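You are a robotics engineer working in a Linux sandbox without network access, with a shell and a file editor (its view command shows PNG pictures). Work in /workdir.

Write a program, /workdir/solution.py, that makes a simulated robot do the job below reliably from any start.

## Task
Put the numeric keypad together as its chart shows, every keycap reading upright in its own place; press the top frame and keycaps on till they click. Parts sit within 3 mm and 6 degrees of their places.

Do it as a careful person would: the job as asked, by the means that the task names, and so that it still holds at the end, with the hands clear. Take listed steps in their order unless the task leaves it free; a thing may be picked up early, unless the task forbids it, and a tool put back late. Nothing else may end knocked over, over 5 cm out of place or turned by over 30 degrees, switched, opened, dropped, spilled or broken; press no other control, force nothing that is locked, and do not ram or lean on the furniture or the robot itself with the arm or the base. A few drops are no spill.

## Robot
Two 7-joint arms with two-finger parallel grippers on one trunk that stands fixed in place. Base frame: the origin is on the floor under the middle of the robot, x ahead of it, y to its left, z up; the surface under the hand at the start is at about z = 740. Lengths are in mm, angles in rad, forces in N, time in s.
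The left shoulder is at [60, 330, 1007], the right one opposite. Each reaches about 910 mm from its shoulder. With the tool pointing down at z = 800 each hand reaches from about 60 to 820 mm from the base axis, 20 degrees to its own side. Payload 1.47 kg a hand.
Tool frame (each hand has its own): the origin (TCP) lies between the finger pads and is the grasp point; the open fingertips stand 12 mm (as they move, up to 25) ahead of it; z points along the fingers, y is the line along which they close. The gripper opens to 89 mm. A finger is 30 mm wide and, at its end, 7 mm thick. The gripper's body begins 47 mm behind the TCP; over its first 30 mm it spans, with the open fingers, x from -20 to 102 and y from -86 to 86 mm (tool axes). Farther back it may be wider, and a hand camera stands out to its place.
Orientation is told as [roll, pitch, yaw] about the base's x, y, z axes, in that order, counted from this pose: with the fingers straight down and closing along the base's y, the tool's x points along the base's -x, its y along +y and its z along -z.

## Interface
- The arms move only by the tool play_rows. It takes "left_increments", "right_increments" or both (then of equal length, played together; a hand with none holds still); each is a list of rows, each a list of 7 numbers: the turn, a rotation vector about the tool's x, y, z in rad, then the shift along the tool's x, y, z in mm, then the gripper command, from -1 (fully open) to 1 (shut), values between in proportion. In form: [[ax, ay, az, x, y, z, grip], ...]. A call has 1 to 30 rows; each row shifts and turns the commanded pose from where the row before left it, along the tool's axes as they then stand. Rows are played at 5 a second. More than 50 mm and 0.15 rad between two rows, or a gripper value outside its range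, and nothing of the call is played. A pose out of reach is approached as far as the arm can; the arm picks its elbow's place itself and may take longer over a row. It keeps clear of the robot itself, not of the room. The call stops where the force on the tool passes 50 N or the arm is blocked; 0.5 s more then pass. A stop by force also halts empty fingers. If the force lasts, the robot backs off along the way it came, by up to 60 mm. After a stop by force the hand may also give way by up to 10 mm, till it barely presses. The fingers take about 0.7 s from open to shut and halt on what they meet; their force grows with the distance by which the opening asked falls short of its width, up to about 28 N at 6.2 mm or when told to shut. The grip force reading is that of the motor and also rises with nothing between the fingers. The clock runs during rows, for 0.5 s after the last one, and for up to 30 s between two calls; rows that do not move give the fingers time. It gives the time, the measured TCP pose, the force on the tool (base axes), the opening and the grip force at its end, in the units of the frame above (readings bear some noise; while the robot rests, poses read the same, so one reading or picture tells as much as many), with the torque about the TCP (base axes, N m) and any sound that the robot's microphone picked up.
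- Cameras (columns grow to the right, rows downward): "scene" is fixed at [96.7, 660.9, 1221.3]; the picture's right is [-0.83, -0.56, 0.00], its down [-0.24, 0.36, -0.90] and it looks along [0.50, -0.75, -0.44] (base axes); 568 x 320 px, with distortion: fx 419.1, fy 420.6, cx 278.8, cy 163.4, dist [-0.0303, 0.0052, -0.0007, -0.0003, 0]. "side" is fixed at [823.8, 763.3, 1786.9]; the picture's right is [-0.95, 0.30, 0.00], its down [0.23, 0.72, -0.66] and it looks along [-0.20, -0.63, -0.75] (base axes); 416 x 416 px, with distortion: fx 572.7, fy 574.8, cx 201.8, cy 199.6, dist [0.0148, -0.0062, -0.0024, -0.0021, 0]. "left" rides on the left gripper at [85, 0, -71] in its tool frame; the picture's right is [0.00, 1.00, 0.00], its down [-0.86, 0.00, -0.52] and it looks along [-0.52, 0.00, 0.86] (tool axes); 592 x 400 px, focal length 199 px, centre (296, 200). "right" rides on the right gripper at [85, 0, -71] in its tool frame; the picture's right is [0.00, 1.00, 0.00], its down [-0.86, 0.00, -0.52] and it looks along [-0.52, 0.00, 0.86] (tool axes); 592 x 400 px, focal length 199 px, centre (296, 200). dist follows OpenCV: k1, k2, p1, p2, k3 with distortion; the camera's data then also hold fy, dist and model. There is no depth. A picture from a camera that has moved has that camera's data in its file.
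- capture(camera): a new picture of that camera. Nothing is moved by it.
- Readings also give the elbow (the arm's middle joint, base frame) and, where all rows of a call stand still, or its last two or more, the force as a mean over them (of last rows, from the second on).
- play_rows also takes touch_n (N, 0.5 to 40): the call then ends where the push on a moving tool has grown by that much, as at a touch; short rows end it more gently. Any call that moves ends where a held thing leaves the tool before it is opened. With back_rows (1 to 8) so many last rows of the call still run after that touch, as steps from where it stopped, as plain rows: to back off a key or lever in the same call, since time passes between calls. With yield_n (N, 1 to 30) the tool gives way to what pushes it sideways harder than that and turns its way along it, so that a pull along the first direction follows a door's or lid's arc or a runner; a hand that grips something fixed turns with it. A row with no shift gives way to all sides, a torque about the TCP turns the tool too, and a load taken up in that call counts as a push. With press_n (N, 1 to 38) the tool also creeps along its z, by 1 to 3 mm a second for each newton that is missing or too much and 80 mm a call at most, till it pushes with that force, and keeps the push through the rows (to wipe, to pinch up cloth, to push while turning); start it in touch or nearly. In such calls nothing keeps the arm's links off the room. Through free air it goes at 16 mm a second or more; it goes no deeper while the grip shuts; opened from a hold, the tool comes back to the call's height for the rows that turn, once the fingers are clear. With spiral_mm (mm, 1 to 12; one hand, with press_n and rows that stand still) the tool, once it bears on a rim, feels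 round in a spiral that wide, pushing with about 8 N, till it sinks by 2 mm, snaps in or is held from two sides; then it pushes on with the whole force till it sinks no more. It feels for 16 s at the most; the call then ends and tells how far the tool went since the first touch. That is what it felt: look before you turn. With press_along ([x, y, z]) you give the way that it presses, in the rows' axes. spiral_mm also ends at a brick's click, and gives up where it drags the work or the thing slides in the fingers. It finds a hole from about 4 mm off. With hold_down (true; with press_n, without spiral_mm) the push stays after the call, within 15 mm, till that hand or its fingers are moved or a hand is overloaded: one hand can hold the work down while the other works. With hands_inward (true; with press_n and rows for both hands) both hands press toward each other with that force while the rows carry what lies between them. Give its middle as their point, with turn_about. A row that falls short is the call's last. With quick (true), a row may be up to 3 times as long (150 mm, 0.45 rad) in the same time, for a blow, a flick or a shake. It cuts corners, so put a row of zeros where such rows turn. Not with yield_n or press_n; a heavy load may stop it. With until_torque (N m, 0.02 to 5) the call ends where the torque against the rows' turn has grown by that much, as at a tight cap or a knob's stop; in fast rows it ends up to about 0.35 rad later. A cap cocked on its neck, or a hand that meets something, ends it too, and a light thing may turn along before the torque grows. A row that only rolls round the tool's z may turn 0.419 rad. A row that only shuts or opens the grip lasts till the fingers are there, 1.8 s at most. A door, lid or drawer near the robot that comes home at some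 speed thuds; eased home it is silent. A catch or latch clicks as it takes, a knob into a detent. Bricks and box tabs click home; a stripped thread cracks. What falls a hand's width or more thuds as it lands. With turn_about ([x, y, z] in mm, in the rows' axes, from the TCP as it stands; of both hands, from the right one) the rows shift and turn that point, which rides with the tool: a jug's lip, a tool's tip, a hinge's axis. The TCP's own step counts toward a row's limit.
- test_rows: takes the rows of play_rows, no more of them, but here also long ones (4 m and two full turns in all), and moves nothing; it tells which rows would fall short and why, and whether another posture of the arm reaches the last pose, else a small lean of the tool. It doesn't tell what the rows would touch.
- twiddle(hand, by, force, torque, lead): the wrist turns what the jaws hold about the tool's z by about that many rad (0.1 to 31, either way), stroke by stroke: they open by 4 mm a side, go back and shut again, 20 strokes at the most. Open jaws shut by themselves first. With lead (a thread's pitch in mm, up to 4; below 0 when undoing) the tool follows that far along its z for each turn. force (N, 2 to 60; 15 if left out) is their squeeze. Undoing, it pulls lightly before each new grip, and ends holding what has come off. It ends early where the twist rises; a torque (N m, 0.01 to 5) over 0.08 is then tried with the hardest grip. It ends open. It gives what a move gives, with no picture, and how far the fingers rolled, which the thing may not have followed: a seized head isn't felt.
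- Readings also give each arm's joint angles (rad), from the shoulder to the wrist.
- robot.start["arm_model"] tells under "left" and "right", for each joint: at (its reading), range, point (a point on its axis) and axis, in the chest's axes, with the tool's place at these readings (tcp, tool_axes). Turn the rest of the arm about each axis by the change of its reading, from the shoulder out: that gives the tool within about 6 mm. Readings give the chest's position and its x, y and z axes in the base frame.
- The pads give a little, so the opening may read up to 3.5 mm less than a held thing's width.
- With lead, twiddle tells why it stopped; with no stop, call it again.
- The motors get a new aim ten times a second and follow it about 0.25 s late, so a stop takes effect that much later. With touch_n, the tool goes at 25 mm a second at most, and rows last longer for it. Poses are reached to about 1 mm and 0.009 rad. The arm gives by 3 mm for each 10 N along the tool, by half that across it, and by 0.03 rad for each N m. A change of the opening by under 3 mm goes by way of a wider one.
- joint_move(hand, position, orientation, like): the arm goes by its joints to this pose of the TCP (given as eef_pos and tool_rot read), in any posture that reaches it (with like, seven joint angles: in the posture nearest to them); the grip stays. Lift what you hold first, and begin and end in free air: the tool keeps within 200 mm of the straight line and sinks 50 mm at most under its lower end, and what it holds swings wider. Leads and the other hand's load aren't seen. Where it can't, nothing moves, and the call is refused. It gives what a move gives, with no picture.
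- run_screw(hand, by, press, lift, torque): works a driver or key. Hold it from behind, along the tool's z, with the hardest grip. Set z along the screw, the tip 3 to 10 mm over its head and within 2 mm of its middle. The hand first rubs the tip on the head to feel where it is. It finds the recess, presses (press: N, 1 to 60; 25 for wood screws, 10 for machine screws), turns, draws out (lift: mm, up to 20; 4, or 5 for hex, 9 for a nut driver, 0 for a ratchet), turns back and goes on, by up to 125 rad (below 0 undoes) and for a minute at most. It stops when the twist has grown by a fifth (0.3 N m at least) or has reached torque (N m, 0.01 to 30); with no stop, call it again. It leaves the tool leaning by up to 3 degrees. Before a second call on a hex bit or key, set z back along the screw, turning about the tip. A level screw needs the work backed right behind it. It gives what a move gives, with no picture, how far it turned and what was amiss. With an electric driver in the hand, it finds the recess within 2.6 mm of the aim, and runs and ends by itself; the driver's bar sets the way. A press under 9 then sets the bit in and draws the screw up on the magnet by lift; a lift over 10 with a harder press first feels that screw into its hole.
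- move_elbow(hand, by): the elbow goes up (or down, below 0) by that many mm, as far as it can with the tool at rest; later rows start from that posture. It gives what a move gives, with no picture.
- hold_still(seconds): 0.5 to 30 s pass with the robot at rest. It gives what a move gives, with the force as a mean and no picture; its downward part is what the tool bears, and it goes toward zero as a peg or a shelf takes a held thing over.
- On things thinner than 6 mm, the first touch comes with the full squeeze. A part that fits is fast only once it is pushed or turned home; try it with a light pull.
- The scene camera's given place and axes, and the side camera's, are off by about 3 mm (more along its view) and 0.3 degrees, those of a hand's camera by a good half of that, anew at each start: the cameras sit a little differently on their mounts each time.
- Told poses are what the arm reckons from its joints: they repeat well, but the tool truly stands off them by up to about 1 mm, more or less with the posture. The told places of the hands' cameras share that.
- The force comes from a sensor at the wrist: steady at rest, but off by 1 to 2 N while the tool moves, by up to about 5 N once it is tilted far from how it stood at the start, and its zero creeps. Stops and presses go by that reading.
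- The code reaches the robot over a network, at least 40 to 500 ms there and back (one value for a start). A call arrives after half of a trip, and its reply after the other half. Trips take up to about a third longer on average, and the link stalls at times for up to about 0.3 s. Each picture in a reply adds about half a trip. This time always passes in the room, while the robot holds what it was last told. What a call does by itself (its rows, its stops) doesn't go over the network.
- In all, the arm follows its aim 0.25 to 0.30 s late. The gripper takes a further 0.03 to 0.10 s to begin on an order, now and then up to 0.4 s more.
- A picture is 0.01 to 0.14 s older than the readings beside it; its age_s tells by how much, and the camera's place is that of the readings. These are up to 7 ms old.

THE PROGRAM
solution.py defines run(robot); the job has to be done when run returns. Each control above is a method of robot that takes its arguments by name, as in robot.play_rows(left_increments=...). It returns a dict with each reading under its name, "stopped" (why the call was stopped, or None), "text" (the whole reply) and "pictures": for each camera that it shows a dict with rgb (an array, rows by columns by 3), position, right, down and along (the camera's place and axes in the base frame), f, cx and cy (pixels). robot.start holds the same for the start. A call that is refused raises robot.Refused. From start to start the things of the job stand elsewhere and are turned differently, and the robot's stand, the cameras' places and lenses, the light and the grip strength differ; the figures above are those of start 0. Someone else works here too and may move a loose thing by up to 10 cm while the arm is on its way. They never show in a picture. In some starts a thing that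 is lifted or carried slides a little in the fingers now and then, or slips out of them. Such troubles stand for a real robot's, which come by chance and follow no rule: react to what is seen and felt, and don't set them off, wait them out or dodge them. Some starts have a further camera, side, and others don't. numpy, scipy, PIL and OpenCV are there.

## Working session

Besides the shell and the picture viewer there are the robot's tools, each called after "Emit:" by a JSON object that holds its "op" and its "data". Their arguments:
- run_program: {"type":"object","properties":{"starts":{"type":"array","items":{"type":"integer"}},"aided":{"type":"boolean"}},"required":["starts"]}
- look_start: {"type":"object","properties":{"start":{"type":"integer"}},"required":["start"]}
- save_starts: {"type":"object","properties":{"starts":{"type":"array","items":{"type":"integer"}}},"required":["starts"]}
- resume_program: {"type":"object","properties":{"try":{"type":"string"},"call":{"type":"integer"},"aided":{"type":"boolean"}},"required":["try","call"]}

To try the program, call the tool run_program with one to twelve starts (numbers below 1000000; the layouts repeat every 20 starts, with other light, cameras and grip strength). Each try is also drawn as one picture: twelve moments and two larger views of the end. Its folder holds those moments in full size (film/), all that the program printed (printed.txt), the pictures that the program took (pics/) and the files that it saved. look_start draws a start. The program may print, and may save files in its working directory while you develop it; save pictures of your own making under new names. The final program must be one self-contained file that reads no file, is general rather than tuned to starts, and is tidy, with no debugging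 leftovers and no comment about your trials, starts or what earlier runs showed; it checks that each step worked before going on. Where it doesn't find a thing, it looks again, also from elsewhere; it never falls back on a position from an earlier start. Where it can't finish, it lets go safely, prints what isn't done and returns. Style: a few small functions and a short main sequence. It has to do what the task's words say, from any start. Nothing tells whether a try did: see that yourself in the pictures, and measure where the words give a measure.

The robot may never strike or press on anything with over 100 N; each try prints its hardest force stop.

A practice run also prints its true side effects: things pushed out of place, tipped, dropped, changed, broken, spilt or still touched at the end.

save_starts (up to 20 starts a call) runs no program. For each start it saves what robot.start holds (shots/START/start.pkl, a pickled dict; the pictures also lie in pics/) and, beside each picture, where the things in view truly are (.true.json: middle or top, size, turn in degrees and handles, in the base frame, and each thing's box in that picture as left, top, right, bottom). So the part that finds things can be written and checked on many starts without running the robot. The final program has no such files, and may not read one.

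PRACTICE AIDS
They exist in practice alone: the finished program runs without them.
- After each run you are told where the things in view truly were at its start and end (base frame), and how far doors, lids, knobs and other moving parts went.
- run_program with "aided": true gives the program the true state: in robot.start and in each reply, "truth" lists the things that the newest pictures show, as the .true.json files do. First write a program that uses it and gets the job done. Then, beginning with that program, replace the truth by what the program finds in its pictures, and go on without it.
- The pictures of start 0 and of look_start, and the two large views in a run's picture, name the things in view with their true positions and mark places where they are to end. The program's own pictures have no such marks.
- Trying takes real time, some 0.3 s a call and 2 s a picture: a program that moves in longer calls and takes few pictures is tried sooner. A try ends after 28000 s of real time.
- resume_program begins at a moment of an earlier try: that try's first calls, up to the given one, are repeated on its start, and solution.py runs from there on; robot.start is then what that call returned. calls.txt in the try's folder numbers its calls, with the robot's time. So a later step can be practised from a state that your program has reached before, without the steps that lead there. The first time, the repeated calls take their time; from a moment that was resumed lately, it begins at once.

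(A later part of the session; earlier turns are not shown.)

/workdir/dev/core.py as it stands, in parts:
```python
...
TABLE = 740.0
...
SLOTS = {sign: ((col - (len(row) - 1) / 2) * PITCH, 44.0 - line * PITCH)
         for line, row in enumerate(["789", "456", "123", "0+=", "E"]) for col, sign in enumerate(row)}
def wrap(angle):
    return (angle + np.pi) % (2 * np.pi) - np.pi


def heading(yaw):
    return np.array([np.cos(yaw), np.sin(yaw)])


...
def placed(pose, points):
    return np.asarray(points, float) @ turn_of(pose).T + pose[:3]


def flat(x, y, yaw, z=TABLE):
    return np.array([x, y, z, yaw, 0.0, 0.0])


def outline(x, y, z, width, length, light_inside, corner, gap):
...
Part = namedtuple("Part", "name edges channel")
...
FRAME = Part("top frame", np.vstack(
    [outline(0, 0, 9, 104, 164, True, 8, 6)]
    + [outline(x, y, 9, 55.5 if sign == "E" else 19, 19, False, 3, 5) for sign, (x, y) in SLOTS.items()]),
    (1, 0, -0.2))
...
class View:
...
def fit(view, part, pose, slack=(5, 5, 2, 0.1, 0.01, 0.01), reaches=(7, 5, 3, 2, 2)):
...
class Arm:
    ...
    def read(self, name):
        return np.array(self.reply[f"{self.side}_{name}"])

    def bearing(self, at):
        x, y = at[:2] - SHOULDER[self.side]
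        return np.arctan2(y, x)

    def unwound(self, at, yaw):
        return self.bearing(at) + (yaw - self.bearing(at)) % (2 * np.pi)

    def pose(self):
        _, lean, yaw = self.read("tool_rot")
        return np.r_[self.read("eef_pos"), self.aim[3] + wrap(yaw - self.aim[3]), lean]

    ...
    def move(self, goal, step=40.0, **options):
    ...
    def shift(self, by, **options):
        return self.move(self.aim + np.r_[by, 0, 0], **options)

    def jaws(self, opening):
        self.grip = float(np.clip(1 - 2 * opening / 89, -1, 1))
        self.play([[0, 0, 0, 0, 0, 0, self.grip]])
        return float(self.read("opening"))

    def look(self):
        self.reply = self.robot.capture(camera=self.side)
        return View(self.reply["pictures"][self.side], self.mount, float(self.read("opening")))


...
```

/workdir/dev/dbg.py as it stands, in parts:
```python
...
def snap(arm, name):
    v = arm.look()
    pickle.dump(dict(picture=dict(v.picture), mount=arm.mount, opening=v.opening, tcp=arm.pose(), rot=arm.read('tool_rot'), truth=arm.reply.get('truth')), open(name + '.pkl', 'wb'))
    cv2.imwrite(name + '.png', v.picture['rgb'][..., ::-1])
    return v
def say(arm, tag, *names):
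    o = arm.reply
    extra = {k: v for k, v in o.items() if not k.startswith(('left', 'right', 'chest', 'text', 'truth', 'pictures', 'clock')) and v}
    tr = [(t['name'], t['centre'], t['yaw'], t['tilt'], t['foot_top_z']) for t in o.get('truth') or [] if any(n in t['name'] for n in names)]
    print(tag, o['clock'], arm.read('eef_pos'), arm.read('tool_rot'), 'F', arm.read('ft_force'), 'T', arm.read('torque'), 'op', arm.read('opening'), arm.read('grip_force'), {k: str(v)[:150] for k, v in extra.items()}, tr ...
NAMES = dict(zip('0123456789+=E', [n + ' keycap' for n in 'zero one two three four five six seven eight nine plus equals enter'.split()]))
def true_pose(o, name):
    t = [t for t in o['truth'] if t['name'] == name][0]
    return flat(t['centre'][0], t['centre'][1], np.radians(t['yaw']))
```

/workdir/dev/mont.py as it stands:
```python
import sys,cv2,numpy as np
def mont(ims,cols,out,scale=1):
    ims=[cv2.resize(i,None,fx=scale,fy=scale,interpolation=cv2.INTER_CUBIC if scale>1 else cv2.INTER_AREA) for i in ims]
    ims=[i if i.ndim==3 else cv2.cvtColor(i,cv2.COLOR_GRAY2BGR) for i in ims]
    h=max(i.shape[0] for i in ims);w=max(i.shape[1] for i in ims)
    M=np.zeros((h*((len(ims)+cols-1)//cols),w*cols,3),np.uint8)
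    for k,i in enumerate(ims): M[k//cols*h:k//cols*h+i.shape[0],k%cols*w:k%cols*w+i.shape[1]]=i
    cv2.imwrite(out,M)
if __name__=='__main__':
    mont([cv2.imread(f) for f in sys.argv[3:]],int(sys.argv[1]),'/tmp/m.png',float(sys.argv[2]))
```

View /tmp/m.png

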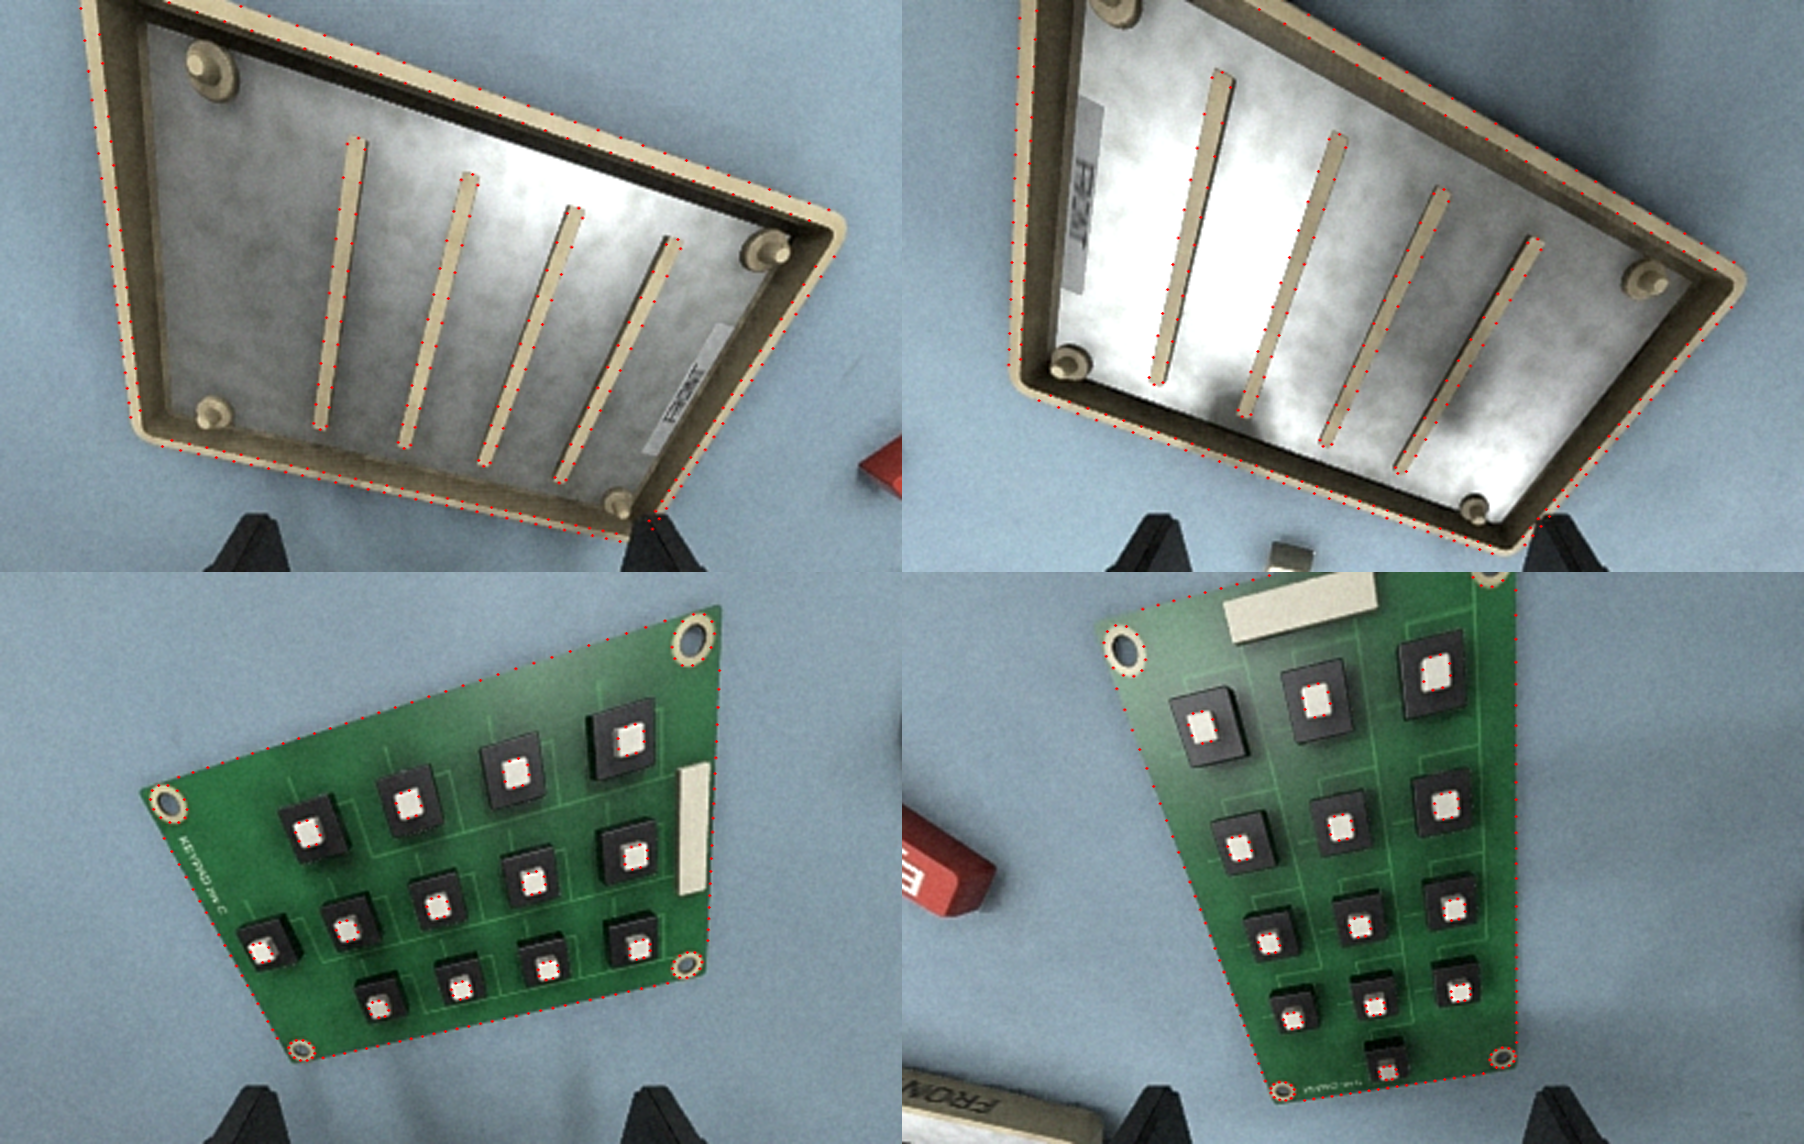

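```bash
cd /workdir/dev; python3 - <<'E'
s=open('core.py').read()
s=s.replace('''        self.reply = self.robot.capture(camera=self.side)
        return View(self.reply["pictures"][self.side], self.mount''','''        picture = self.robot.capture(camera=self.side)["pictures"][self.side]
        return View(picture, self.mount''')
open('core.py','w').write(s)
E
cat core.py dbg.py e1.py > ../solution.py; rm /tmp/m.png
```

```text
(no output)
```

Emit:
{"op": "run_program", "data": {"starts": [0], "aided": true}}

```text
start 0: the program ran to its end; ended at 66 s after 45 calls; force stops 0; side effects: none; picture: runs/006_start0/film.png
truly, at the start (base frame, mm): keypad case middle [572.0, -60.0, 749.0], turned -90.0 degrees; switch board middle [554.0, -229.0, 746.0], turned -114.0 degrees; top frame middle [659.0, -402.0, 750.0], turned 108.0 degrees; seven keycap middle [478.0, 57.0, 746.0], turned -103.0 degrees; eight keycap middle [677.0, 76.0, 746.0], turned -29.0 degrees; nine keycap middle [505.0, 244.0, 746.0], turned 69.0 degrees; four keycap middle [546.0, 148.0, 746.0], turned -2.0 degrees; five keycap middle [614.0, 185.0, 746.0], turned -23.0 degrees; six keycap middle [717.0, 7.0, 746.0], turned -80.0 degrees; one keycap middle [549.0, 76.0, 746.0], turned -32.0 degrees; two keycap middle [571.0, 35.0, 746.0], turned -84.0 degrees; three keycap middle [399.0, 190.0, 746.0], turned -178.0 degrees; zero keycap middle [663.0, 143.0, 746.0], turned -79.0 degrees; plus keycap middle [445.0, -28.0, 746.0], turned 2.0 degrees; equals keycap middle [747.0, 163.0, 746.0], turned -53.0 degrees; enter keycap middle [690.0, -161.0, 746.0], turned -153.0 degrees
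truly, at the end (base frame, mm): keypad case middle [572.0, -60.0, 749.0], turned -90.0 degrees; switch board middle [568.0, -60.0, 758.0], turned -90.0 degrees; top frame middle [572.0, -60.0, 765.0], turned -90.0 degrees; seven keycap middle [478.0, 57.0, 746.0], turned -103.0 degrees; eight keycap middle [677.0, 76.0, 746.0], turned -29.0 degrees; nine keycap middle [505.0, 244.0, 746.0], turned 69.0 degrees; four keycap middle [546.0, 148.0, 746.0], turned -2.0 degrees; five keycap middle [614.0, 185.0, 746.0], turned -23.0 degrees; six keycap middle [717.0, 7.0, 746.0], turned -80.0 degrees; one keycap middle [549.0, 76.0, 746.0], turned -32.0 degrees; two keycap middle [571.0, 35.0, 746.0], turned -84.0 degrees; three keycap middle [399.0, 190.0, 746.0], turned -178.0 degrees; zero keycap middle [663.0, 143.0, 746.0], turned -79.0 degrees; plus keycap middle [445.0, -28.0, 746.0], turned 2.0 degrees; equals keycap middle [747.0, 163.0, 746.0], turned -53.0 degrees; enter keycap middle [690.0, -161.0, 746.0], turned -153.0 degrees
0.8] [ 0.002  0.    -1.574] F [ 0.   0.2 -0.4] T [-0.04 -0.03 -0.01] op 13.9 28.1 {} []
in 58.4 [642.7 -60.8 790.6] [ 0.     0.003 -1.574] F [-0.2  0.   0.3] T [ 0.06 -0.01 -0.01] op 13.9 28.0 {'stopped': "stopped in row 15 (right hand): the force on the tool changed by as much as was asked; the commanded pose now lies on the row's line, as far along as ", 'heard': 'snap', 'stopped in row 15 (right hand)': "the force on the tool changed by as much as was asked; the commanded pose now lies on the row's line, as far along as the tool got"} [('keypad case', [572.0, -60.0, 749.0], -90.0, 0, [740.0, 758.0]), ('top frame', [572.0, -60.0, 765.0], -90.0, 0, [755.0, 775.0])]
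in 61.6 [642.7 -60.8 790.6] [ 0.     0.003 -1.574] F [-0.3  0.   0.2] T [ 0.04 -0.02  0.01] op 13.9 27.8 {'stopped': "stopped in row 11 (right hand): the force on the tool changed by as much as was asked; the commanded pose now lies on the row's line, as far along as ", 'stopped in row 11 (right hand)': "the force on the tool changed by as much as was asked; the commanded pose now lies on the row's line, as far along as the tool got"} [('keypad case', [572.0, -60.0, 749.0], -90.0, 0, [740.0, 758.0]), ('top frame', [572.0, -60.0, 765.0], -90.0, 0, [755.0, 775.0])]
clock: 61.6
left_eef_pos: [379.6, 449.3, 1000.7]
left_tool_rot: [0.002, -0.005, 1.002]
left_ft_force: [0.1, 0.6, -0.2]
left_torque: [-0.09, -0.01, 0.01]
left_opening: 88.7
left_grip_force: 0.0
left_joint angles: [-0.937, -0.532, 0.487, 2.379, 0.25, 1.248, -2.728]
left_elbow: [16.0, 228.2, 1283.0]
right_eef_pos: [642.7, -60.8, 790.6]
right_tool_rot: [0.0, 0.003, -1.574]
right_ft_force: [-0.3, 0.0, 0.2]
right_torque: [0.04, -0.02, 0.01]
right_opening: 13.9
right_grip_force: 27.8
right_joint angles: [0.709, 0.824, -0.382, 1.414, 0.342, 0.969, -1.325]
right_elbow: [260.9, -183.2, 1171.1]
right joints allow a turn about the tool's z of: [4.712, -2.269]
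chest position: [0.1, -0.1, 1007.0]
chest axes: [[1.0, 0.0, 0.0], [0.0, 1.0, 0.0], [0.0, 0.0, 1.0]]
stopped in row 11 (right hand): the force on the tool changed by as much as was asked; the commanded pose now lies on the row's line, as far along as the tool got
open 62.7 [642.7 -60.8 790.5] [ 0.     0.003 -1.574] F [-0.1  0.3  0.3] T [-0.05 -0.02 -0.01] op 29.9 0.1 {} [('keypad case', [572.0, -60.0, 749.0], -90.0, 0, [740.0, 758.0]), ('top frame', [572.0, -60.0, 765.0], -90.0, 0, [755.0, 775.0])]
(array([572.662, -59.796, 754.136,  -1.578,  -0.004,  -0.002]), np.float64(0.9533333333333334))
```

```bash
cd /workdir/runs/006*; grep -v "^left\|^chest" printed.txt | cut -c1-420 | head -24; python3 /workdir/dev/mont.py 3 1.1 b1.png b2.png b3.png b4.png f1.png f2.png f3.png f4.png 2>/dev/null
```

```text
[616.2 216.1 979.7   0.    0. ] [ 377.3   -103.9   1065.3      6.283    0.002]
cal [572.374 -60.276 737.332  -1.576  -0.002   0.001] 0.9141914191419142
cal [571.851 -60.024 737.488  -1.575  -0.      0.001] 0.9736842105263158
cal [572.407 -59.643 737.934  -1.576   0.001  -0.003] 0.8059701492537313
mount [  0.081   0.826  -2.271   0.001  -0.     -0.    572.216 -59.975  -1.576] 0.16083201227233274
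board [ 553.999 -228.739  740.527   -2.002    0.004    0.   ] 0.9290322580645162
down 20.4 [ 562.5 -232.8  762.6] [0.    0.002 2.726] F [-0.3  0.3  0.3] T [-0.06 -0.04  0.  ] op 76.0 0.0 {} []
grip 22.1 [ 562.5 -232.8  762.8] [-0.002  0.002  2.726] F [0.  0.1 0.3] T [-0.03  0.    0.  ] op 66.4 27.8 {} [('switch board', [554.0, -229.0, 747.0], -114.0, 0, [740.0, 753.0])]
lift 23.6 [ 562.2 -232.5  792. ] [0.    0.002 2.726] F [-0.1  0.1 -0.5] T [-0.01 -0.02  0.  ] op 66.4 28.3 {} [('switch board', [554.0, -228.0, 776.0], -114.0, 0, [769.0, 782.0])]
held [ 553.941 -227.983  769.792   -2.      -0.002    0.002] 0.888 [ 562.2   -232.5    792.       2.726    0.002]
held [568.296 -60.426 763.974  -1.575  -0.003   0.   ] 0.8 goal [568.216 -59.955 764.   ] [572.216 -59.975 740.     -1.576   0.      0.   ]
case (array([572.074, -60.288, 740.758,  -1.573,  -0.009,   0.021]), np.float64(0.29435483870967744))
corr 27.9 [577.1 -60.1 783.8] [ 0.002  0.    -3.133] F [-0.1  0.5 -0.4] T [-0.07 -0.04  0.  ] op 66.4 27.6 {} []
in 31.5 [578.  -60.  774.6] [ 0.     0.002 -3.133] F [0.4 0.3 0.4] T [-0.01  0.04  0.  ] op 66.1 28.1 {'stopped': "stopped in row 15 (right hand): the force on the tool changed by as much as was asked; the commanded pose now lies on the row's line, as far along as ", 'stopped in row 15 (right hand)': "the force on the tool changed by as much as was asked; the commanded pose now lies on the row's line, as far along as
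open 32.9 [577.  -60.5 774.7] [ 0.     0.002 -3.133] F [-0.3  0.3 -0.1] T [-0.04 -0.04  0.  ] op 73.7 0.1 {} [('keypad case', [572.0, -60.0, 749.0], -90.0, 0, [740.0, 758.0]), ('switch board', [568.0, -60.0, 758.0], -90.0, 0, [752.0, 765.0])]
(array([572.564, -60.306, 740.056,  -1.575,  -0.001,   0.002]), np.float64(0.46808510638297873)) (array([568.685, -60.058, 752.468,  -1.573,  -0.003,   0.003]), np.float64(0.7161290322580646))
frame [ 658.75  -401.953  739.397    1.875   -0.002    0.001] 0.9565217391304348
down 43.3 [ 592.5 -422.9  775.7] [0.    0.003 1.887] F [0.1 0.5 0. ] T [-0.07  0.01  0.  ] op 30.4 0.0 {} []
grip 44.4 [ 592.5 -422.7  775.9] [0.    0.005 1.887] F [-0.4  0.5 -0.1] T [-0.09 -0.03 -0.01] op 13.9 28.1 {} [('top frame', [660.0, -401.0, 750.0], 108.0, 0, [740.0, 760.0])]
lift 45.9 [ 593.1 -422.1  811.2] [0.    0.005 1.887] F [ 0.3  0.5 -0.3] T [-0.07  0.07 -0.02] op 13.9 27.4 {} [('top frame', [661.0, -400.0, 786.0], 108.0, 0, [775.0, 796.0])]
held [ 661.106 -400.718  774.478    1.883   -0.002   -0.   ] 0.9802371541501976 [ 593.1   -422.1    811.2      1.887    0.005]
held [573.333 -59.92  766.007  -1.578   0.001  -0.006] 0.8932806324110671 goal [572.216 -59.975 766.   ] [572.216 -59.975 740.     -1.576   0.      0.   ]
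corr 54.7 [642.  -60.3 800.8] [ 0.002  0.    -1.574] F [ 0.   0.2 -0.4] T [-0.04 -0.03 -0.01] op 13.9 28.1 {} []
in 58.4 [642.7 -60.8 790.6] [ 0.     0.003 -1.574] F [-0.2  0.   0.3] T [ 0.06 -0.01 -0.01] op 13.9 28.0 {'stopped': "stopped in row 15 (right hand): the force on the tool changed by as much as was asked; the commanded pose now lies on the row's line, as far along as ", 'heard': 'snap', 'stopped in row 15 (right hand)': "the force on the tool changed by as much as was asked; the commanded pose now lies on the row's l
```

View /tmp/m.png

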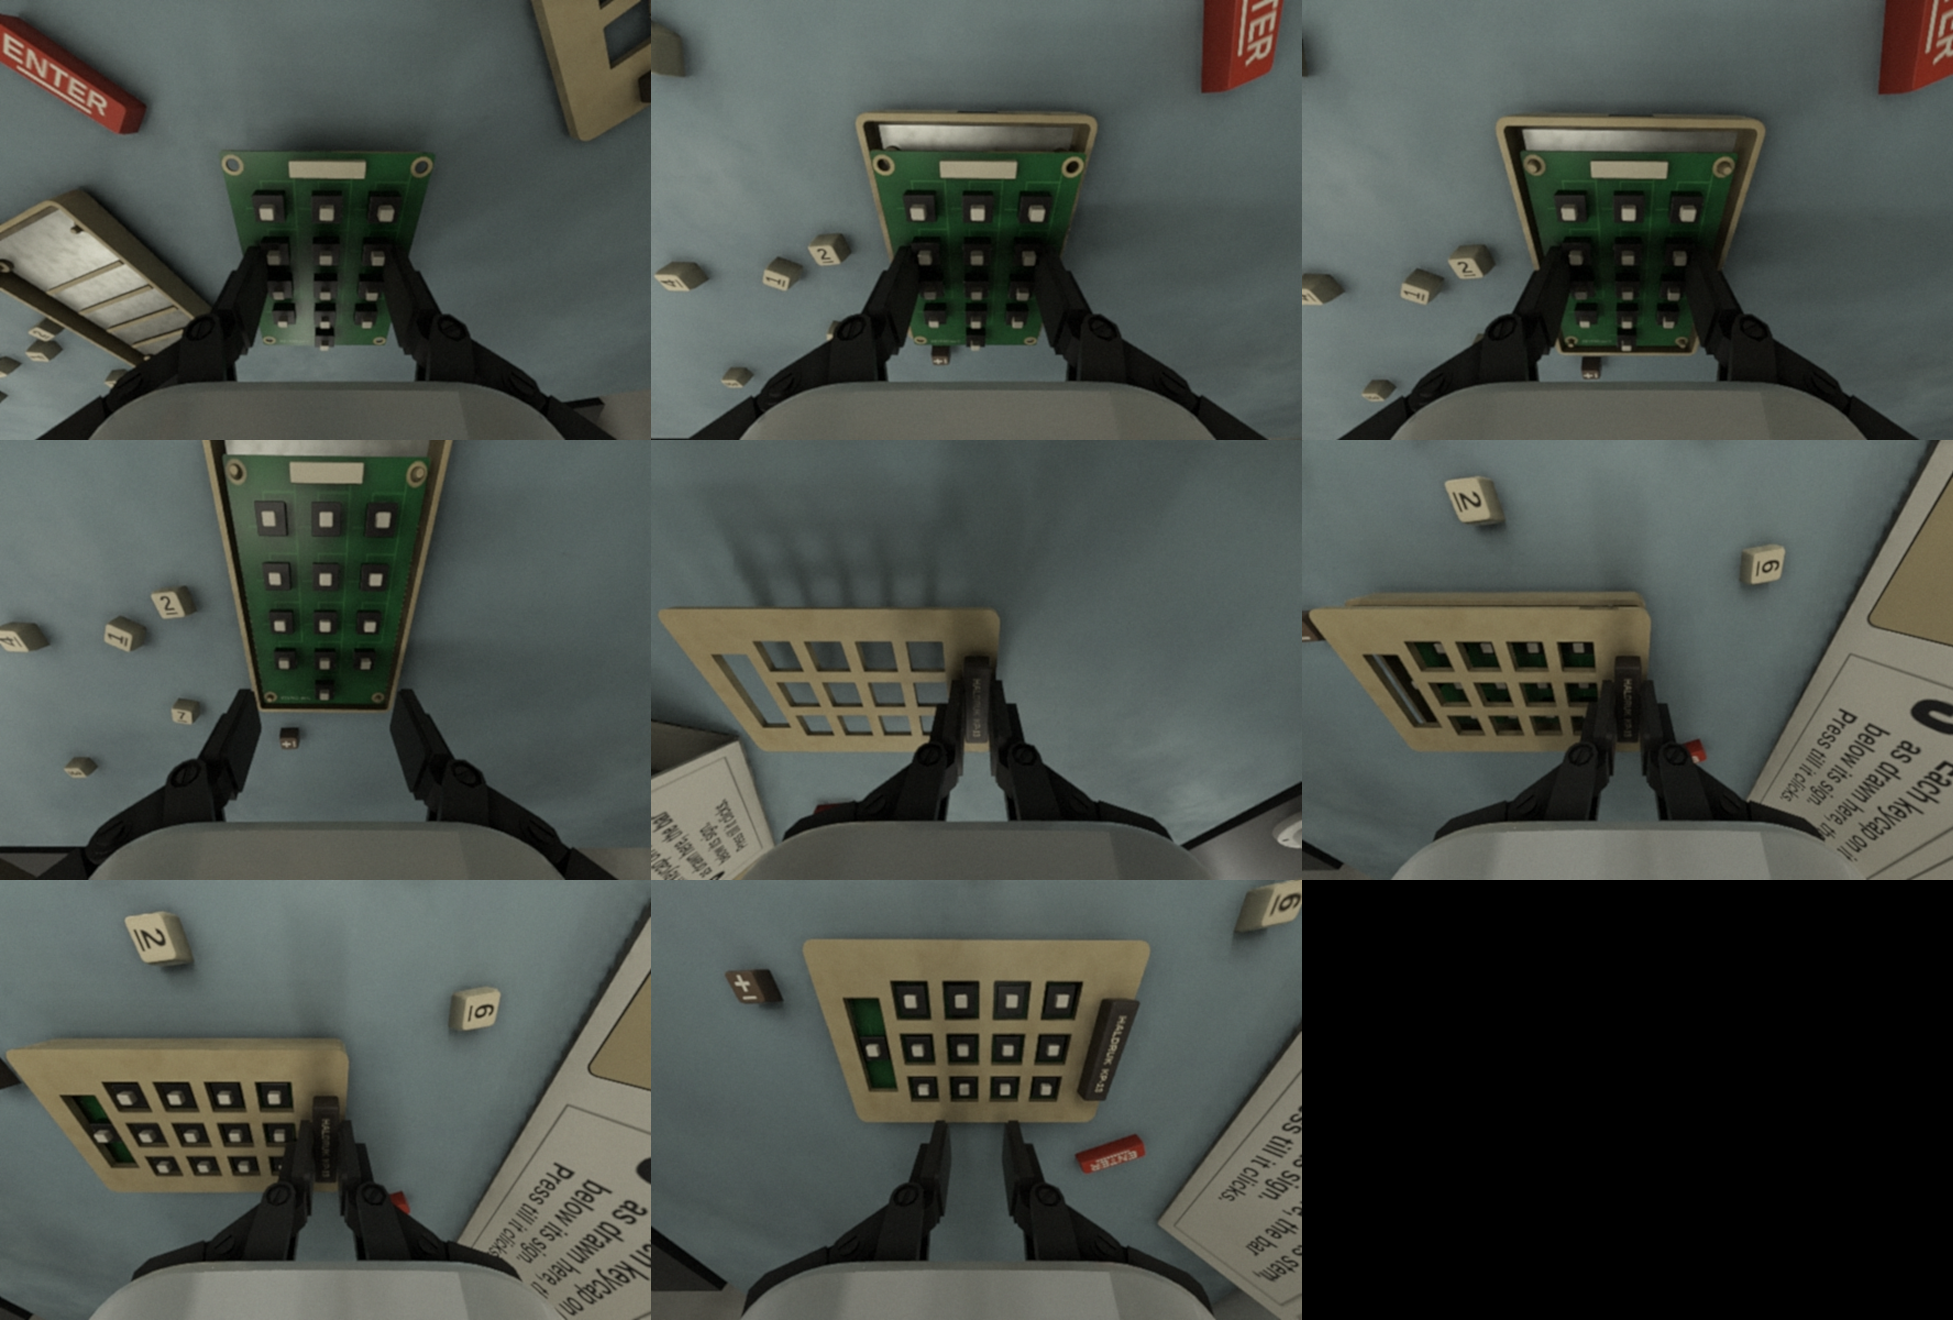

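```bash
cd /workdir/dev; cat > e2.py <<'E'

def run(robot):
    L, R = Arm(robot, 'left'), Arm(robot, 'right')
    R.mount = np.array([0.081, 0.826, -2.271, 0.001, 0, 0]); R.jaws(30)
    case = flat(572.4, -59.9, -1.576)
    def over(p, yaw, z, back=0, A=R): 
        xy = p[:2] + back * heading(yaw)
        return np.r_[xy, z, A.unwound(xy, yaw), 0]
    R.shift([0, 0, 10])
    for sg, off, depth in (('2', (0, 0), 6), ('1', (0, 0), 6), ('+', (1, 0), 6), ('7', (2, 0), 6), ('E', (0, 0), 6), ('4', (0, 0), 9), ('3', (0, 1.5), 6)):
        w = 51 if sg == 'E' else 15
        CAP = Part('cap', np.array(outline(0, 0, 12, w, 15, True, 3, 1.5)), (1, 0, -.4))
        cap = true_pose(robot.start, NAMES[sg])
        ks = [k * np.pi / 2 for k in ((0, 2) if sg == 'E' else range(4))]
        k = max(ks, key=lambda k: min(abs(wrap(cap[3] + k - R.bearing(cap))), abs(wrap(case[3] + k - R.bearing(case)))))
        gy = cap[3] + k
        R.move(over(cap, gy, 815, 70)); R.move(over(cap, gy, 808, 70))
        c0 = cap; cap, s = fit(snap(R, f'k{sg}_0'), CAP, cap, slack=(2, 2, .01, .05, .001, .001), reaches=(4, 3, 2, 2)); print('=====', sg, c0, cap, s, k)
        R.jaws(28); R.move(over(cap, gy, 808)); R.move(over(cap, gy, 782)); R.move(over(cap, gy, 752 - depth + 24.9), step=4); say(R, 'down')
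        R.jaws(0); say(R, 'grip', NAMES[sg]); t0 = R.pose()
        b, s = fit(snap(R, f'k{sg}_1'), CAP, cap, slack=(2, 2, .01, .05, .001, .001), reaches=(3, 2, 2)); print('gripped', b, s)
        R.shift([0, 0, 45], step=15); say(R, 'lift', NAMES[sg])
        goal = placed(case, [SLOTS[sg][0] + off[0], SLOTS[sg][1] + off[1], 0])
        d = (t0[:2] - cap[:2]) @ heading(gy)
        R.move(over(goal, case[3] + k, R.aim[2], d)); R.move(over(goal, case[3] + k, t0[2] + 30, d), step=4); say(R, 'above', NAMES[sg])
        v = snap(R, f'k{sg}_2'); b, s = fit(v, CAP, flat(*goal[:2], case[3], TABLE + R.pose()[2] - t0[2]), slack=(2, 2, .01, .05, .001, .001), reaches=(3, 2, 2)); print('held', b, s, 'goal', goal, fit(v, FRAME, case + [0, 0, 14.3, 0, 0, 0]))
        R.shift([0, 0, -14], step=1, touch_n=3); say(R, 'in3', NAMES[sg])
        snap(R, f'k{sg}_3')
        R.shift([0, 0, -12], step=1, touch_n=12); say(R, 'in12', NAMES[sg])
        R.jaws(21); say(R, 'open', NAMES[sg]); R.shift([0, 0, 30], step=10); say(R, 'up', NAMES[sg], 'case')
    R.move(over(case, R.aim[3], 820, 55)); snap(R, 'end')
    R.move([400, -400, 900, 4, 0])
    for sg in '05689=':
        cap = true_pose(robot.start, NAMES[sg])
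        L.move(over(cap, 1.2 if sg == '=' else 1.6, 830, 70, L)); L.move(over(cap, 1.2 if sg == '=' else 1.6, 785, 70, L)); say(L, sg); snap(L, f'k{sg}_0'); L.shift([0, 0, 45])
E
sed -i "s/if not k.startswith(('left',/if not k.startswith(('stopped in', 'left',/; s/str(v)\[:150\]/str(v)[:70]/" dbg.py
cat core.py dbg.py e2.py > ../solution.py; tail -2 ../runs/006*/calls.txt
```

```text
44 65.7 s play_rows
45 65.8 s capture
```

Emit:
{"op": "resume_program", "data": {"try": "006_start0", "call": 44, "aided": true}}

```text
start 0: the program ran to its end; ended at 271 s after 155 calls; force stops 0; side effects: none; picture: runs/007_start0/film.png
truly, at the start (base frame, mm): keypad case middle [572.0, -60.0, 749.0], turned -90.0 degrees; switch board middle [554.0, -229.0, 746.0], turned -114.0 degrees; top frame middle [659.0, -402.0, 750.0], turned 108.0 degrees; seven keycap middle [478.0, 57.0, 746.0], turned -103.0 degrees; eight keycap middle [677.0, 76.0, 746.0], turned -29.0 degrees; nine keycap middle [505.0, 244.0, 746.0], turned 69.0 degrees; four keycap middle [546.0, 148.0, 746.0], turned -2.0 degrees; five keycap middle [614.0, 185.0, 746.0], turned -23.0 degrees; six keycap middle [717.0, 7.0, 746.0], turned -80.0 degrees; one keycap middle [549.0, 76.0, 746.0], turned -32.0 degrees; two keycap middle [571.0, 35.0, 746.0], turned -84.0 degrees; three keycap middle [399.0, 190.0, 746.0], turned -178.0 degrees; zero keycap middle [663.0, 143.0, 746.0], turned -79.0 degrees; plus keycap middle [445.0, -28.0, 746.0], turned 2.0 degrees; equals keycap middle [747.0, 163.0, 746.0], turned -53.0 degrees; enter keycap middle [690.0, -161.0, 746.0], turned -153.0 degrees
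truly, at the end (base frame, mm): keypad case middle [573.0, -60.0, 749.0], turned -90.0 degrees; switch board middle [570.0, -60.0, 758.0], turned -90.0 degrees; top frame middle [573.0, -60.0, 765.0], turned -90.0 degrees; seven keycap middle [618.0, -34.0, 767.0], turned -90.0 degrees; eight keycap middle [677.0, 76.0, 746.0], turned -29.0 degrees; nine keycap middle [505.0, 244.0, 746.0], turned 69.0 degrees; four keycap middle [592.0, -34.0, 768.0], turned -88.0 degrees; five keycap middle [614.0, 185.0, 746.0], turned -23.0 degrees; six keycap middle [717.0, 7.0, 746.0], turned -80.0 degrees; one keycap middle [566.0, -34.0, 768.0], turned -90.0 degrees; two keycap middle [566.0, -60.0, 768.0], turned -90.0 degrees; three keycap middle [566.0, -86.0, 768.0], turned -90.0 degrees; zero keycap middle [663.0, 143.0, 746.0], turned -79.0 degrees; plus keycap middle [540.0, -60.0, 767.0], turned -90.0 degrees; equals keycap middle [747.0, 163.0, 746.0], turned -53.0 degrees; enter keycap middle [514.0, -60.0, 767.0], turned -90.0 degrees
.75 0.0
down 220.3 [398.7 189.4 768.7] [ 0.003  0.002 -3.101] F [ 0.4  0.1 -0.4] T [-0.01  0.08  0.  ] op 28.4 0.1 {} []
grip 221.6 [398.9 189.6 769.1] [ 0.001  0.002 -3.101] F [0.1 0.3 0. ] T [-0.03  0.03  0.  ] op 17.1 28.0 {} [('three keycap', [398.0, 190.0, 746.0], -177.0, 0, [740.0, 752.0])]
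gripped [399.249 190.195 740.     -3.116   0.     -0.   ] 0.0
lift 223.3 [398.9 188.8 814.2] [ 0.003  0.002 -3.101] F [ 0.   0.1 -0.3] T [-0.02  0.01 -0.02] op 17.1 27.6 {} [('three keycap', [399.0, 189.0, 791.0], -177.0, 0, [785.0, 797.0])]
above 228.1 [566.3 -86.7 798.6] [ 0.002 -0.004 -1.578] F [ 0.4 -0.1  0.2] T [0.03 0.08 0.  ] op 17.1 28.0 {} [('three keycap', [567.0, -87.0, 775.0], -90.0, 0, [769.0, 782.0])]
held [565.765 -85.866 769.5    -1.576   0.      0.   ] 0.0 goal [565.765 -85.866 740.   ] (array([572.978, -60.098, 754.161,  -1.579,  -0.002,  -0.002]), np.float64(0.5925925925925926))
in3 230.9 [566.6 -86.3 793.4] [ 0.002 -0.002 -1.578] F [-0.7  0.4  0.5] T [-0.04  0.05  0.  ] op 17.1 27.9 {'stopped': 'stopped in row 9 (right hand): the force on the tool changed by as muc'} [('three keycap', [567.0, -87.0, 770.0], -90.0, 0, [764.0, 776.0])]
in12 233.9 [566.1 -85.7 791.8] [ 0.002 -0.004 -1.578] F [-0.3  0.1  0.4] T [-0.05  0.07  0.  ] op 17.1 28.3 {'stopped': 'stopped in row 10 (right hand): the force on the tool changed by as mu'} [('three keycap', [566.0, -86.0, 769.0], -90.0, 0, [763.0, 775.0])]
open 235.0 [566.5 -86.8 791.5] [ 0.002 -0.003 -1.569] F [ 0.2  0.5 -0.2] T [-0.07  0.04  0.  ] op 21.2 0.2 {} [('three keycap', [566.0, -86.0, 768.0], -90.0, 0, [762.0, 774.0])]
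up 236.5 [566.3 -86.8 821.8] [ 0.004 -0.003 -1.569] F [ 0.1  0.2 -0.3] T [-0.02  0.03  0.  ] op 21.2 0.0 {} [('keypad case', [573.0, -60.0, 749.0], -90.0, 0, [740.0, 758.0]), ('three keycap', [566.0, -86.0, 768.0], -90.0, 0, [762.0, 774.0])]
0 246.7 [660.8 213.7 784.9] [ 0.    -0.002  1.599] F [ 0.3  0.1 -0.2] T [-0.01  0.04  0.01] op 88.7 0.0 {} []
5 250.4 [611.4 254.8 784.2] [ 0.002 -0.002  1.599] F [ 0.4  0.  -0.3] T [0.01 0.07 0.01] op 88.7 0.1 {} []
6 254.8 [714.2  77.  784.9] [ 0.    -0.002  1.599] F [-0.2 -0.1 -0.3] T [ 0.01 -0.01  0.01] op 88.7 0.0 {} []
8 260.1 [674.2 146.2 784.6] [ 0.    -0.002  1.599] F [ 0.5 -0.2 -0.4] T [0.04 0.1  0.02] op 88.7 0.1 {} []
9 264.6 [502.9 313.8 784.6] [ 0.002 -0.002  1.599] F [-0.4 -0.3 -0.2] T [ 0.05 -0.04  0.  ] op 88.7 0.1 {} []
= 269.8 [771.3 228.4 784.2] [ 0.003 -0.002  1.199] F [ 0.  -0.2 -0.1] T [ 0.04 -0.01  0.  ] op 88.7 0.0 {} []
```

```bash
cd /workdir/runs/007*; grep -v "^left\|^chest\|^down\|^lift" printed.txt | sed 's/the force on the tool changed//; s/(right hand)//; s/ T \[[^]]*\]//' | cut -c1-330 | head -64; python3 /workdir/dev/mont.py 3 1.1 k2_1.png k2_2.png k2_3.png k1_3.png k+_2.png kE_2.png k4_2.png k4_3.png end.png 2>/dev/null
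```

```text
===== 2 [571.     35.    740.     -1.466   0.      0.   ] [571.605  35.562 740.     -1.474  -0.     -0.   ] 0.75 4.71238898038469
grip 77.8 [571.9  34.7 770.8] [ 0.002  0.001 -3.032] F [0.  0.3 0.3] op 16.8 27.3 {} [('two keycap', [571.0, 35.0, 746.0], -84.0, 0, [740.0, 752.0])]
gripped [571.605  35.562 740.     -1.474  -0.     -0.   ] 0.0
above 82.5 [565.5 -60.5 800.7] [ 0.003 -0.002 -3.141] F [ 0.2  0.4 -0.2] op 16.8 28.2 {} [('two keycap', [565.0, -60.0, 776.0], -90.0, 1, [770.0, 782.0])]
held [564.4   -59.858 769.9    -1.576   0.      0.   ] 0.0625 goal [564.4   -59.858 740.   ] (array([572.506, -60.172, 754.254,  -1.577,   0.001,  -0.   ]), np.float64(0.9253731343283582))
in3 86.0 [565.3 -60.7 792.8] [ 0.003 -0.002 -3.141] F [0.2 0.1 0.5] op 16.8 27.7 {'stopped': 'stopped in row 12 :  by as mu'} [('two keycap', [565.0, -60.0, 768.0], -90.0, 1, [762.0, 774.0])]
in12 88.6 [565.4 -60.6 792.8] [ 0.003 -0.002 -3.141] F [-0.4 -0.2  1.2] op 16.8 28.6 {'stopped': 'stopped in row 8 :  by as muc'} [('two keycap', [565.0, -60.0, 768.0], -90.0, 1, [762.0, 774.0])]
open 90.1 [565.4 -60.6 792.8] [ 0.003 -0.002 -3.141] F [0.  0.3 0. ] op 20.9 0.0 {} [('two keycap', [565.0, -60.0, 768.0], -90.0, 0, [762.0, 774.0])]
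up 91.6 [564.9 -60.1 822.6] [ 0.003  0.    -3.14 ] F [0.  0.7 0. ] op 20.9 0.0 {} [('keypad case', [572.0, -60.0, 749.0], -90.0, 0, [740.0, 758.0]), ('two keycap', [565.0, -60.0, 768.0], -90.0, 0, [762.0, 774.0])]
===== 1 [549.     76.    740.     -0.559   0.      0.   ] [549.193  76.073 740.     -0.558  -0.      0.   ] 0.59375 4.71238898038469
grip 101.0 [548.6  75.7 769.6] [ 0.004 -0.002 -2.13 ] F [-0.1  0.1 -0.1] op 17.1 28.6 {} [('one keycap', [549.0, 76.0, 746.0], -32.0, 0, [740.0, 752.0])]
gripped [549.134  75.979 740.     -0.558  -0.      0.   ] 0.1875
above 106.7 [564.6 -34.2 798.3] [0.002 0.    3.138] F [ 0.4  0.4 -0.3] op 17.1 28.4 {} [('one keycap', [565.0, -34.0, 775.0], -91.0, 0, [769.0, 781.0])]
held [564.994 -33.861 768.7    -1.575  -0.      0.   ] 0.0625 goal [564.535 -33.859 740.   ] (array([572.461, -59.857, 754.064,  -1.577,   0.001,   0.001]), np.float64(0.8909090909090909))
in3 109.7 [564.4 -34.3 791.6] [0.002 0.    3.138] F [0.2 0.3 0.3] op 17.1 28.2 {'stopped': 'stopped in row 10 :  by as mu'} [('one keycap', [565.0, -34.0, 768.0], -91.0, 0, [762.0, 774.0])]
in12 112.3 [564.5 -34.1 791.6] [0.002 0.    3.136] F [-0.4  0.3  1. ] op 17.1 27.5 {'stopped': 'stopped in row 8 :  by as muc'} [('one keycap', [565.0, -34.0, 768.0], -90.0, 0, [762.0, 774.0])]
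open 113.4 [564.5 -34.3 791.4] [0.002 0.    3.138] F [0.  0.6 0.1] op 21.2 0.1 {} [('one keycap', [564.0, -35.0, 768.0], -90.0, 0, [762.0, 774.0])]
up 114.9 [564.4 -34.5 821.4] [0.002 0.002 3.138] F [ 0.   0.2 -0.2] op 21.2 0.1 {} [('keypad case', [572.0, -60.0, 749.0], -90.0, 0, [740.0, 758.0]), ('one keycap', [564.0, -35.0, 768.0], -90.0, 0, [762.0, 774.0])]
===== + [445.    -28.    740.      0.035   0.      0.   ] [445.373 -28.028 740.      0.034  -0.      0.   ] 0.75 4.71238898038469
grip 124.7 [445.7 -29.  770.5] [ 0.    -0.003 -1.531] F [0.1 0.5 0.5] op 17.1 27.8 {} [('plus keycap', [446.0, -28.0, 746.0], 2.0, 1, [740.0, 752.0])]
gripped [445.356 -27.527 740.      0.041  -0.      0.   ] 0.375
above 131.1 [538.2 -61.7 799.2] [ 0.002  0.002 -3.14 ] F [ 0.   0.6 -0.2] op 17.1 28.0 {} [('plus keycap', [539.0, -61.0, 775.0], -90.0, 1, [769.0, 781.0])]
held [536.994 -60.715 768.7    -1.577   0.     -0.   ] 0.0625 goal [538.395 -60.723 740.   ] (array([572.569, -60.214, 753.999,  -1.578,  -0.   ,   0.001]), np.float64(0.8771929824561403))
in3 134.3 [538.1 -61.1 792.3] [ 0.002  0.002 -3.14 ] F [-0.2  0.1  0.4] op 17.1 27.5 {'stopped': 'stopped in row 11 :  by as mu'} [('plus keycap', [539.0, -61.0, 768.0], -90.0, 1, [762.0, 774.0])]
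in12 136.9 [537.6 -60.6 791.5] [ 0.    0.   -3.14] F [ 0.2  0.6 -1.4] op 17.1 28.4 {'stopped': 'stopped in row 8 :  by as muc', 'heard': 'snap'} [('plus keycap', [538.0, -60.0, 767.0], -90.0, 1, [761.0, 773.0])]
open 138.0 [538.1 -61.5 791.7] [ 0.    0.   -3.14] F [-0.3  0.5  0. ] op 20.9 0.1 {} [('plus keycap', [539.0, -61.0, 767.0], -90.0, 0, [761.0, 773.0])]
up 139.5 [537.9 -62.1 821.9] [ 0.     0.002 -3.14 ] F [ 0.3  0.5 -0.2] op 20.9 0.2 {} [('keypad case', [572.0, -60.0, 749.0], -90.0, 0, [740.0, 758.0]), ('plus keycap', [539.0, -61.0, 767.0], -90.0, 0, [761.0, 773.0])]
===== 7 [478.     57.    740.     -1.798   0.      0.   ] [478.437  56.459 740.     -1.826  -0.     -0.   ] 0.625 4.71238898038469
grip 148.7 [478.9  55.3 770.5] [0.004 0.001 2.918] F [-0.1  0.3  0. ] op 17.1 27.6 {} [('seven keycap', [478.0, 56.0, 746.0], -103.0, 0, [740.0, 752.0])]
gripped [478.437  56.459 740.     -1.826  -0.     -0.   ] 0.0
above 153.8 [617.4 -36.  800.5] [ 0.007 -0.002  3.138] F [0.1 0.3 0.2] op 17.1 27.8 {} [('seven keycap', [616.0, -36.0, 776.0], -90.0, 0, [770.0, 782.0])]
held [616.154 -36.125 770.     -1.579   0.     -0.   ] 0.125 goal [616.524 -36.129 740.   ] (array([572.58 , -59.98 , 754.261,  -1.573,  -0.001,  -0.002]), np.float64(0.8688524590163934))
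in3 157.2 [618.2 -35.6 792.2] [ 0.005 -0.002  3.138] F [0.2 1.5 0.8] op 16.8 27.7 {'stopped': 'stopped in row 12 :  by as mu'} [('seven keycap', [617.0, -35.0, 768.0], -90.0, 0, [762.0, 774.0])]
in12 160.1 [617.9 -35.2 791.1] [0.002 0.    3.138] F [-0.2  2.4  0.4] op 16.8 28.1 {'stopped': 'stopped in row 10 :  by as mu', 'heard': 'snap'} [('seven keycap', [617.0, -35.0, 767.0], -90.0, 0, [761.0, 773.0])]
open 161.2 [617.9 -37.1 791. ] [0.004 0.    3.138] F [0.1 0.4 0.1] op 20.9 0.0 {} [('seven keycap', [617.0, -35.0, 767.0], -90.0, 0, [761.0, 773.0])]
up 162.7 [617.3 -36.3 821.1] [0.002 0.    3.138] F [ 0.3  0.3 -0.1] op 20.9 0.0 {} [('keypad case', [572.0, -60.0, 749.0], -90.0, 0, [740.0, 758.0]), ('seven keycap', [617.0, -35.0, 767.0], -90.0, 0, [761.0, 773.0])]
===== E [ 690.   -161.    740.     -2.67    0.      0.  ] [ 690.385 -160.486  740.      -2.666   -0.      -0.   ] 0.45 0.0
grip 172.8 [ 691.8 -160.7  772.2] [ 0.004  0.    -2.665] F [-0.1  0.2  0.3] op 16.5 28.7 {} [('enter keycap', [690.0, -161.0, 746.0], -153.0, 1, [740.0, 752.0])]
gripped [ 690.553 -160.399  740.      -2.667   -0.      -0.   ] 0.7
above 178.3 [513.3 -59.3 802.8] [ 0.002 -0.005 -1.571] F [ 0.4  0.2 -0.1] op 16.5 28.6 {} [('enter keycap', [514.0, -61.0, 777.0], -90.0, 1, [770.0, 783.0])]
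held [513.04  -60.2   770.6    -1.598   0.     -0.   ] 0.5 goal [512.401 -59.588 740.   ] (array([572.556, -60.499, 754.046,  -1.579,  -0.003,  -0.001]), np.float64(0.8032128514056225))
in3 181.6 [513.1 -58.7 794.6] [ 0.002 -0.005 -1.571] F [0.  0.3 0.1] op 16.5 28.1 {'stopped': 'stopped in row 11 :  by as mu'} [('enter keycap', [513.0, -61.0, 768.0], -90.0, 1, [762.0, 775.0])]
in12 184.3 [512.6 -58.3 793.2] [ 0.    -0.004 -1.571] F [-0.5 -0.2 -0.2] op 16.5 27.8 {'stopped': 'stopped in row 9 :  by as muc', 'heard': 'snap'} [('enter keycap', [513.0, -60.0, 767.0], -90.0, 0, [761.0, 773.0])]
open 185.4 [513.  -58.8 793.7] [ 0.    -0.004 -1.571] F [-0.6  0.2 -0.3] op 21.2 0.1 {} [('enter keycap', [513.0, -60.0, 767.0], -90.0, 0, [761.0, 773.0])]
up 186.9 [513.4 -59.1 823.8] [ 0.    -0.004 -1.571] F [0.1 0.1 0.3] op 21.2 0.0 {} [('keypad case', [573.0, -60.0, 749.0], -90.0, 0, [740.0, 758.0]), ('enter keycap', [513.0, -60.0, 767.0], -90.0, 0, [761.0, 773.0])]
===== 4 [546.    148.    740.     -0.035   0.      0.   ] [545.831 148.064 740.     -0.051  -0.     -0.   ] 0.5 4.71238898038469
grip 195.7 [545.3 148.  767.7] [ 0.    -0.005 -1.604] F [0.2 0.1 0.4] op 17.7 27.5 {} [('four keycap', [546.0, 148.0, 746.0], -2.0, 0, [740.0, 752.0])]
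gripped [545.806 147.566 740.     -0.045  -0.      0.   ] 0.4375
above 202.1 [590.7 -33.9 797. ] [ 0.005  0.002 -3.14 ] F [ 0.3 -0.1  0. ] op 17.7 27.6 {} [('four keycap', [591.0, -34.0, 775.0], -90.0, 0, [769.0, 781.0])]
held [591.065 -33.998 769.3    -1.574  -0.      0.   ] 0.375 goal [590.535 -33.994 740.   ] (array([572.967, -60.131, 754.153,  -1.579,   0.001,  -0.002]), np.float64(0.8081395348837209))
in3 205.4 [590.9 -33.7 789.9] [ 0.005  0.002 -3.14 ] F [0.4 0.1 0.3] op 17.7 28.1 {'stopped': 'stopped in row 12 :  by as mu'} [('four keycap', [591.0, -34.0, 768.0], -90.0, 0, [762.0, 774.0])]
in12 208.0 [591.  -33.7 789.8] [ 0.005  0.    -3.14 ] F [-0.2 -0.2  0.9] op 17.7 28.0 {'stopped': 'stopped in row 8 :  by as muc'} [('four keycap', [592.0, -34.0, 768.0], -90.0, 0, [762.0, 774.0])]
open 209.1 [591.  -33.7 789.7] [ 0.005  0.    -3.14 ] F [-0.1  0.   0.1] op 21.2 0.1 {} [('four keycap', [591.0, -34.0, 768.0], -88.0, 0, [762.0, 774.0])]
up 210.6 [591.  -33.9 819.6] [ 0.005  0.002 -3.14 ] F [ 0.4 -0.1 -0.2] op 21.2 0.0 {} [('keypad case', [573.0, -60.0, 749.0], -90.0, 0, [740.0, 758.0]), ('four keycap', [591.0, -34.0, 768.0], -88.0, 0, [762.0, 774.0])]
===== 3 [399.    190.    740.     -3.107   0.      0.   ] [399.249 190.195 740.     -3.116   0.     -0.   ] 0.75 0.0
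grip 221.6 [398.9 189.6 769.1] [ 0.001  0.002 -3.101] F [0.1 0.3 0. ] op 17.1 28.0 {} [('three keycap', [398.0, 190.0, 746.0], -177.0, 0, [740.0, 752.0])]
gripped [399.249 190.195 740.     -3.116   0.     -0.   ] 0.0
above 228.1 [566.3 -86.7 798.6] [ 0.002 -0.004 -1.578] F [ 0.4 -0.1  0.2] op 17.1 28.0 {} [('three keycap', [567.0, -87.0, 775.0], -90.0, 0, [769.0, 782.0])]
held [565.765 -85.866 769.5    -1.576   0.      0.   ] 0.0 goal [565.765 -85.866 740.   ] (array([572.978, -60.098, 754.161,  -1.579,  -0.002,  -0.002]), np.float64(0.5925925925925926))
in3 230.9 [566.6 -86.3 793.4] [ 0.002 -0.002 -1.578] F [-0.7  0.4  0.5] op 17.1 27.9 {'stopped': 'stopped in row 9 :  by as muc'} [('three keycap', [567.0, -87.0, 770.0], -90.0, 0, [764.0, 776.0])]
in12 233.9 [566.1 -85.7 791.8] [ 0.002 -0.004 -1.578] F [-0.3  0.1  0.4] op 17.1 28.3 {'stopped': 'stopped in row 10 :  by as mu'} [('three keycap', [566.0, -86.0, 769.0], -90.0, 0, [763.0, 775.0])]
open 235.0 [566.5 -86.8 791.5] [ 0.002 -0.003 -1.569] F [ 0.2  0.5 -0.2] op 21.2 0.2 {} [('three keycap', [566.0, -86.0, 768.0], -90.0, 0, [762.0, 774.0])]
up 236.5 [566.3 -86.8 821.8] [ 0.004 -0.003 -1.569] F [ 0.1  0.2 -0.3] op 21.2 0.0 {} [('keypad case', [573.0, -60.0, 749.0], -90.0, 0, [740.0, 758.0]), ('three keycap', [566.0, -86.0, 768.0], -90.0, 0, [762.0, 774.0])]
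0 246.7 [660.8 213.7 784.9] [ 0.    -0.002  1.599] F [ 0.3  0.1 -0.2] op 88.7 0.0 {} []
```

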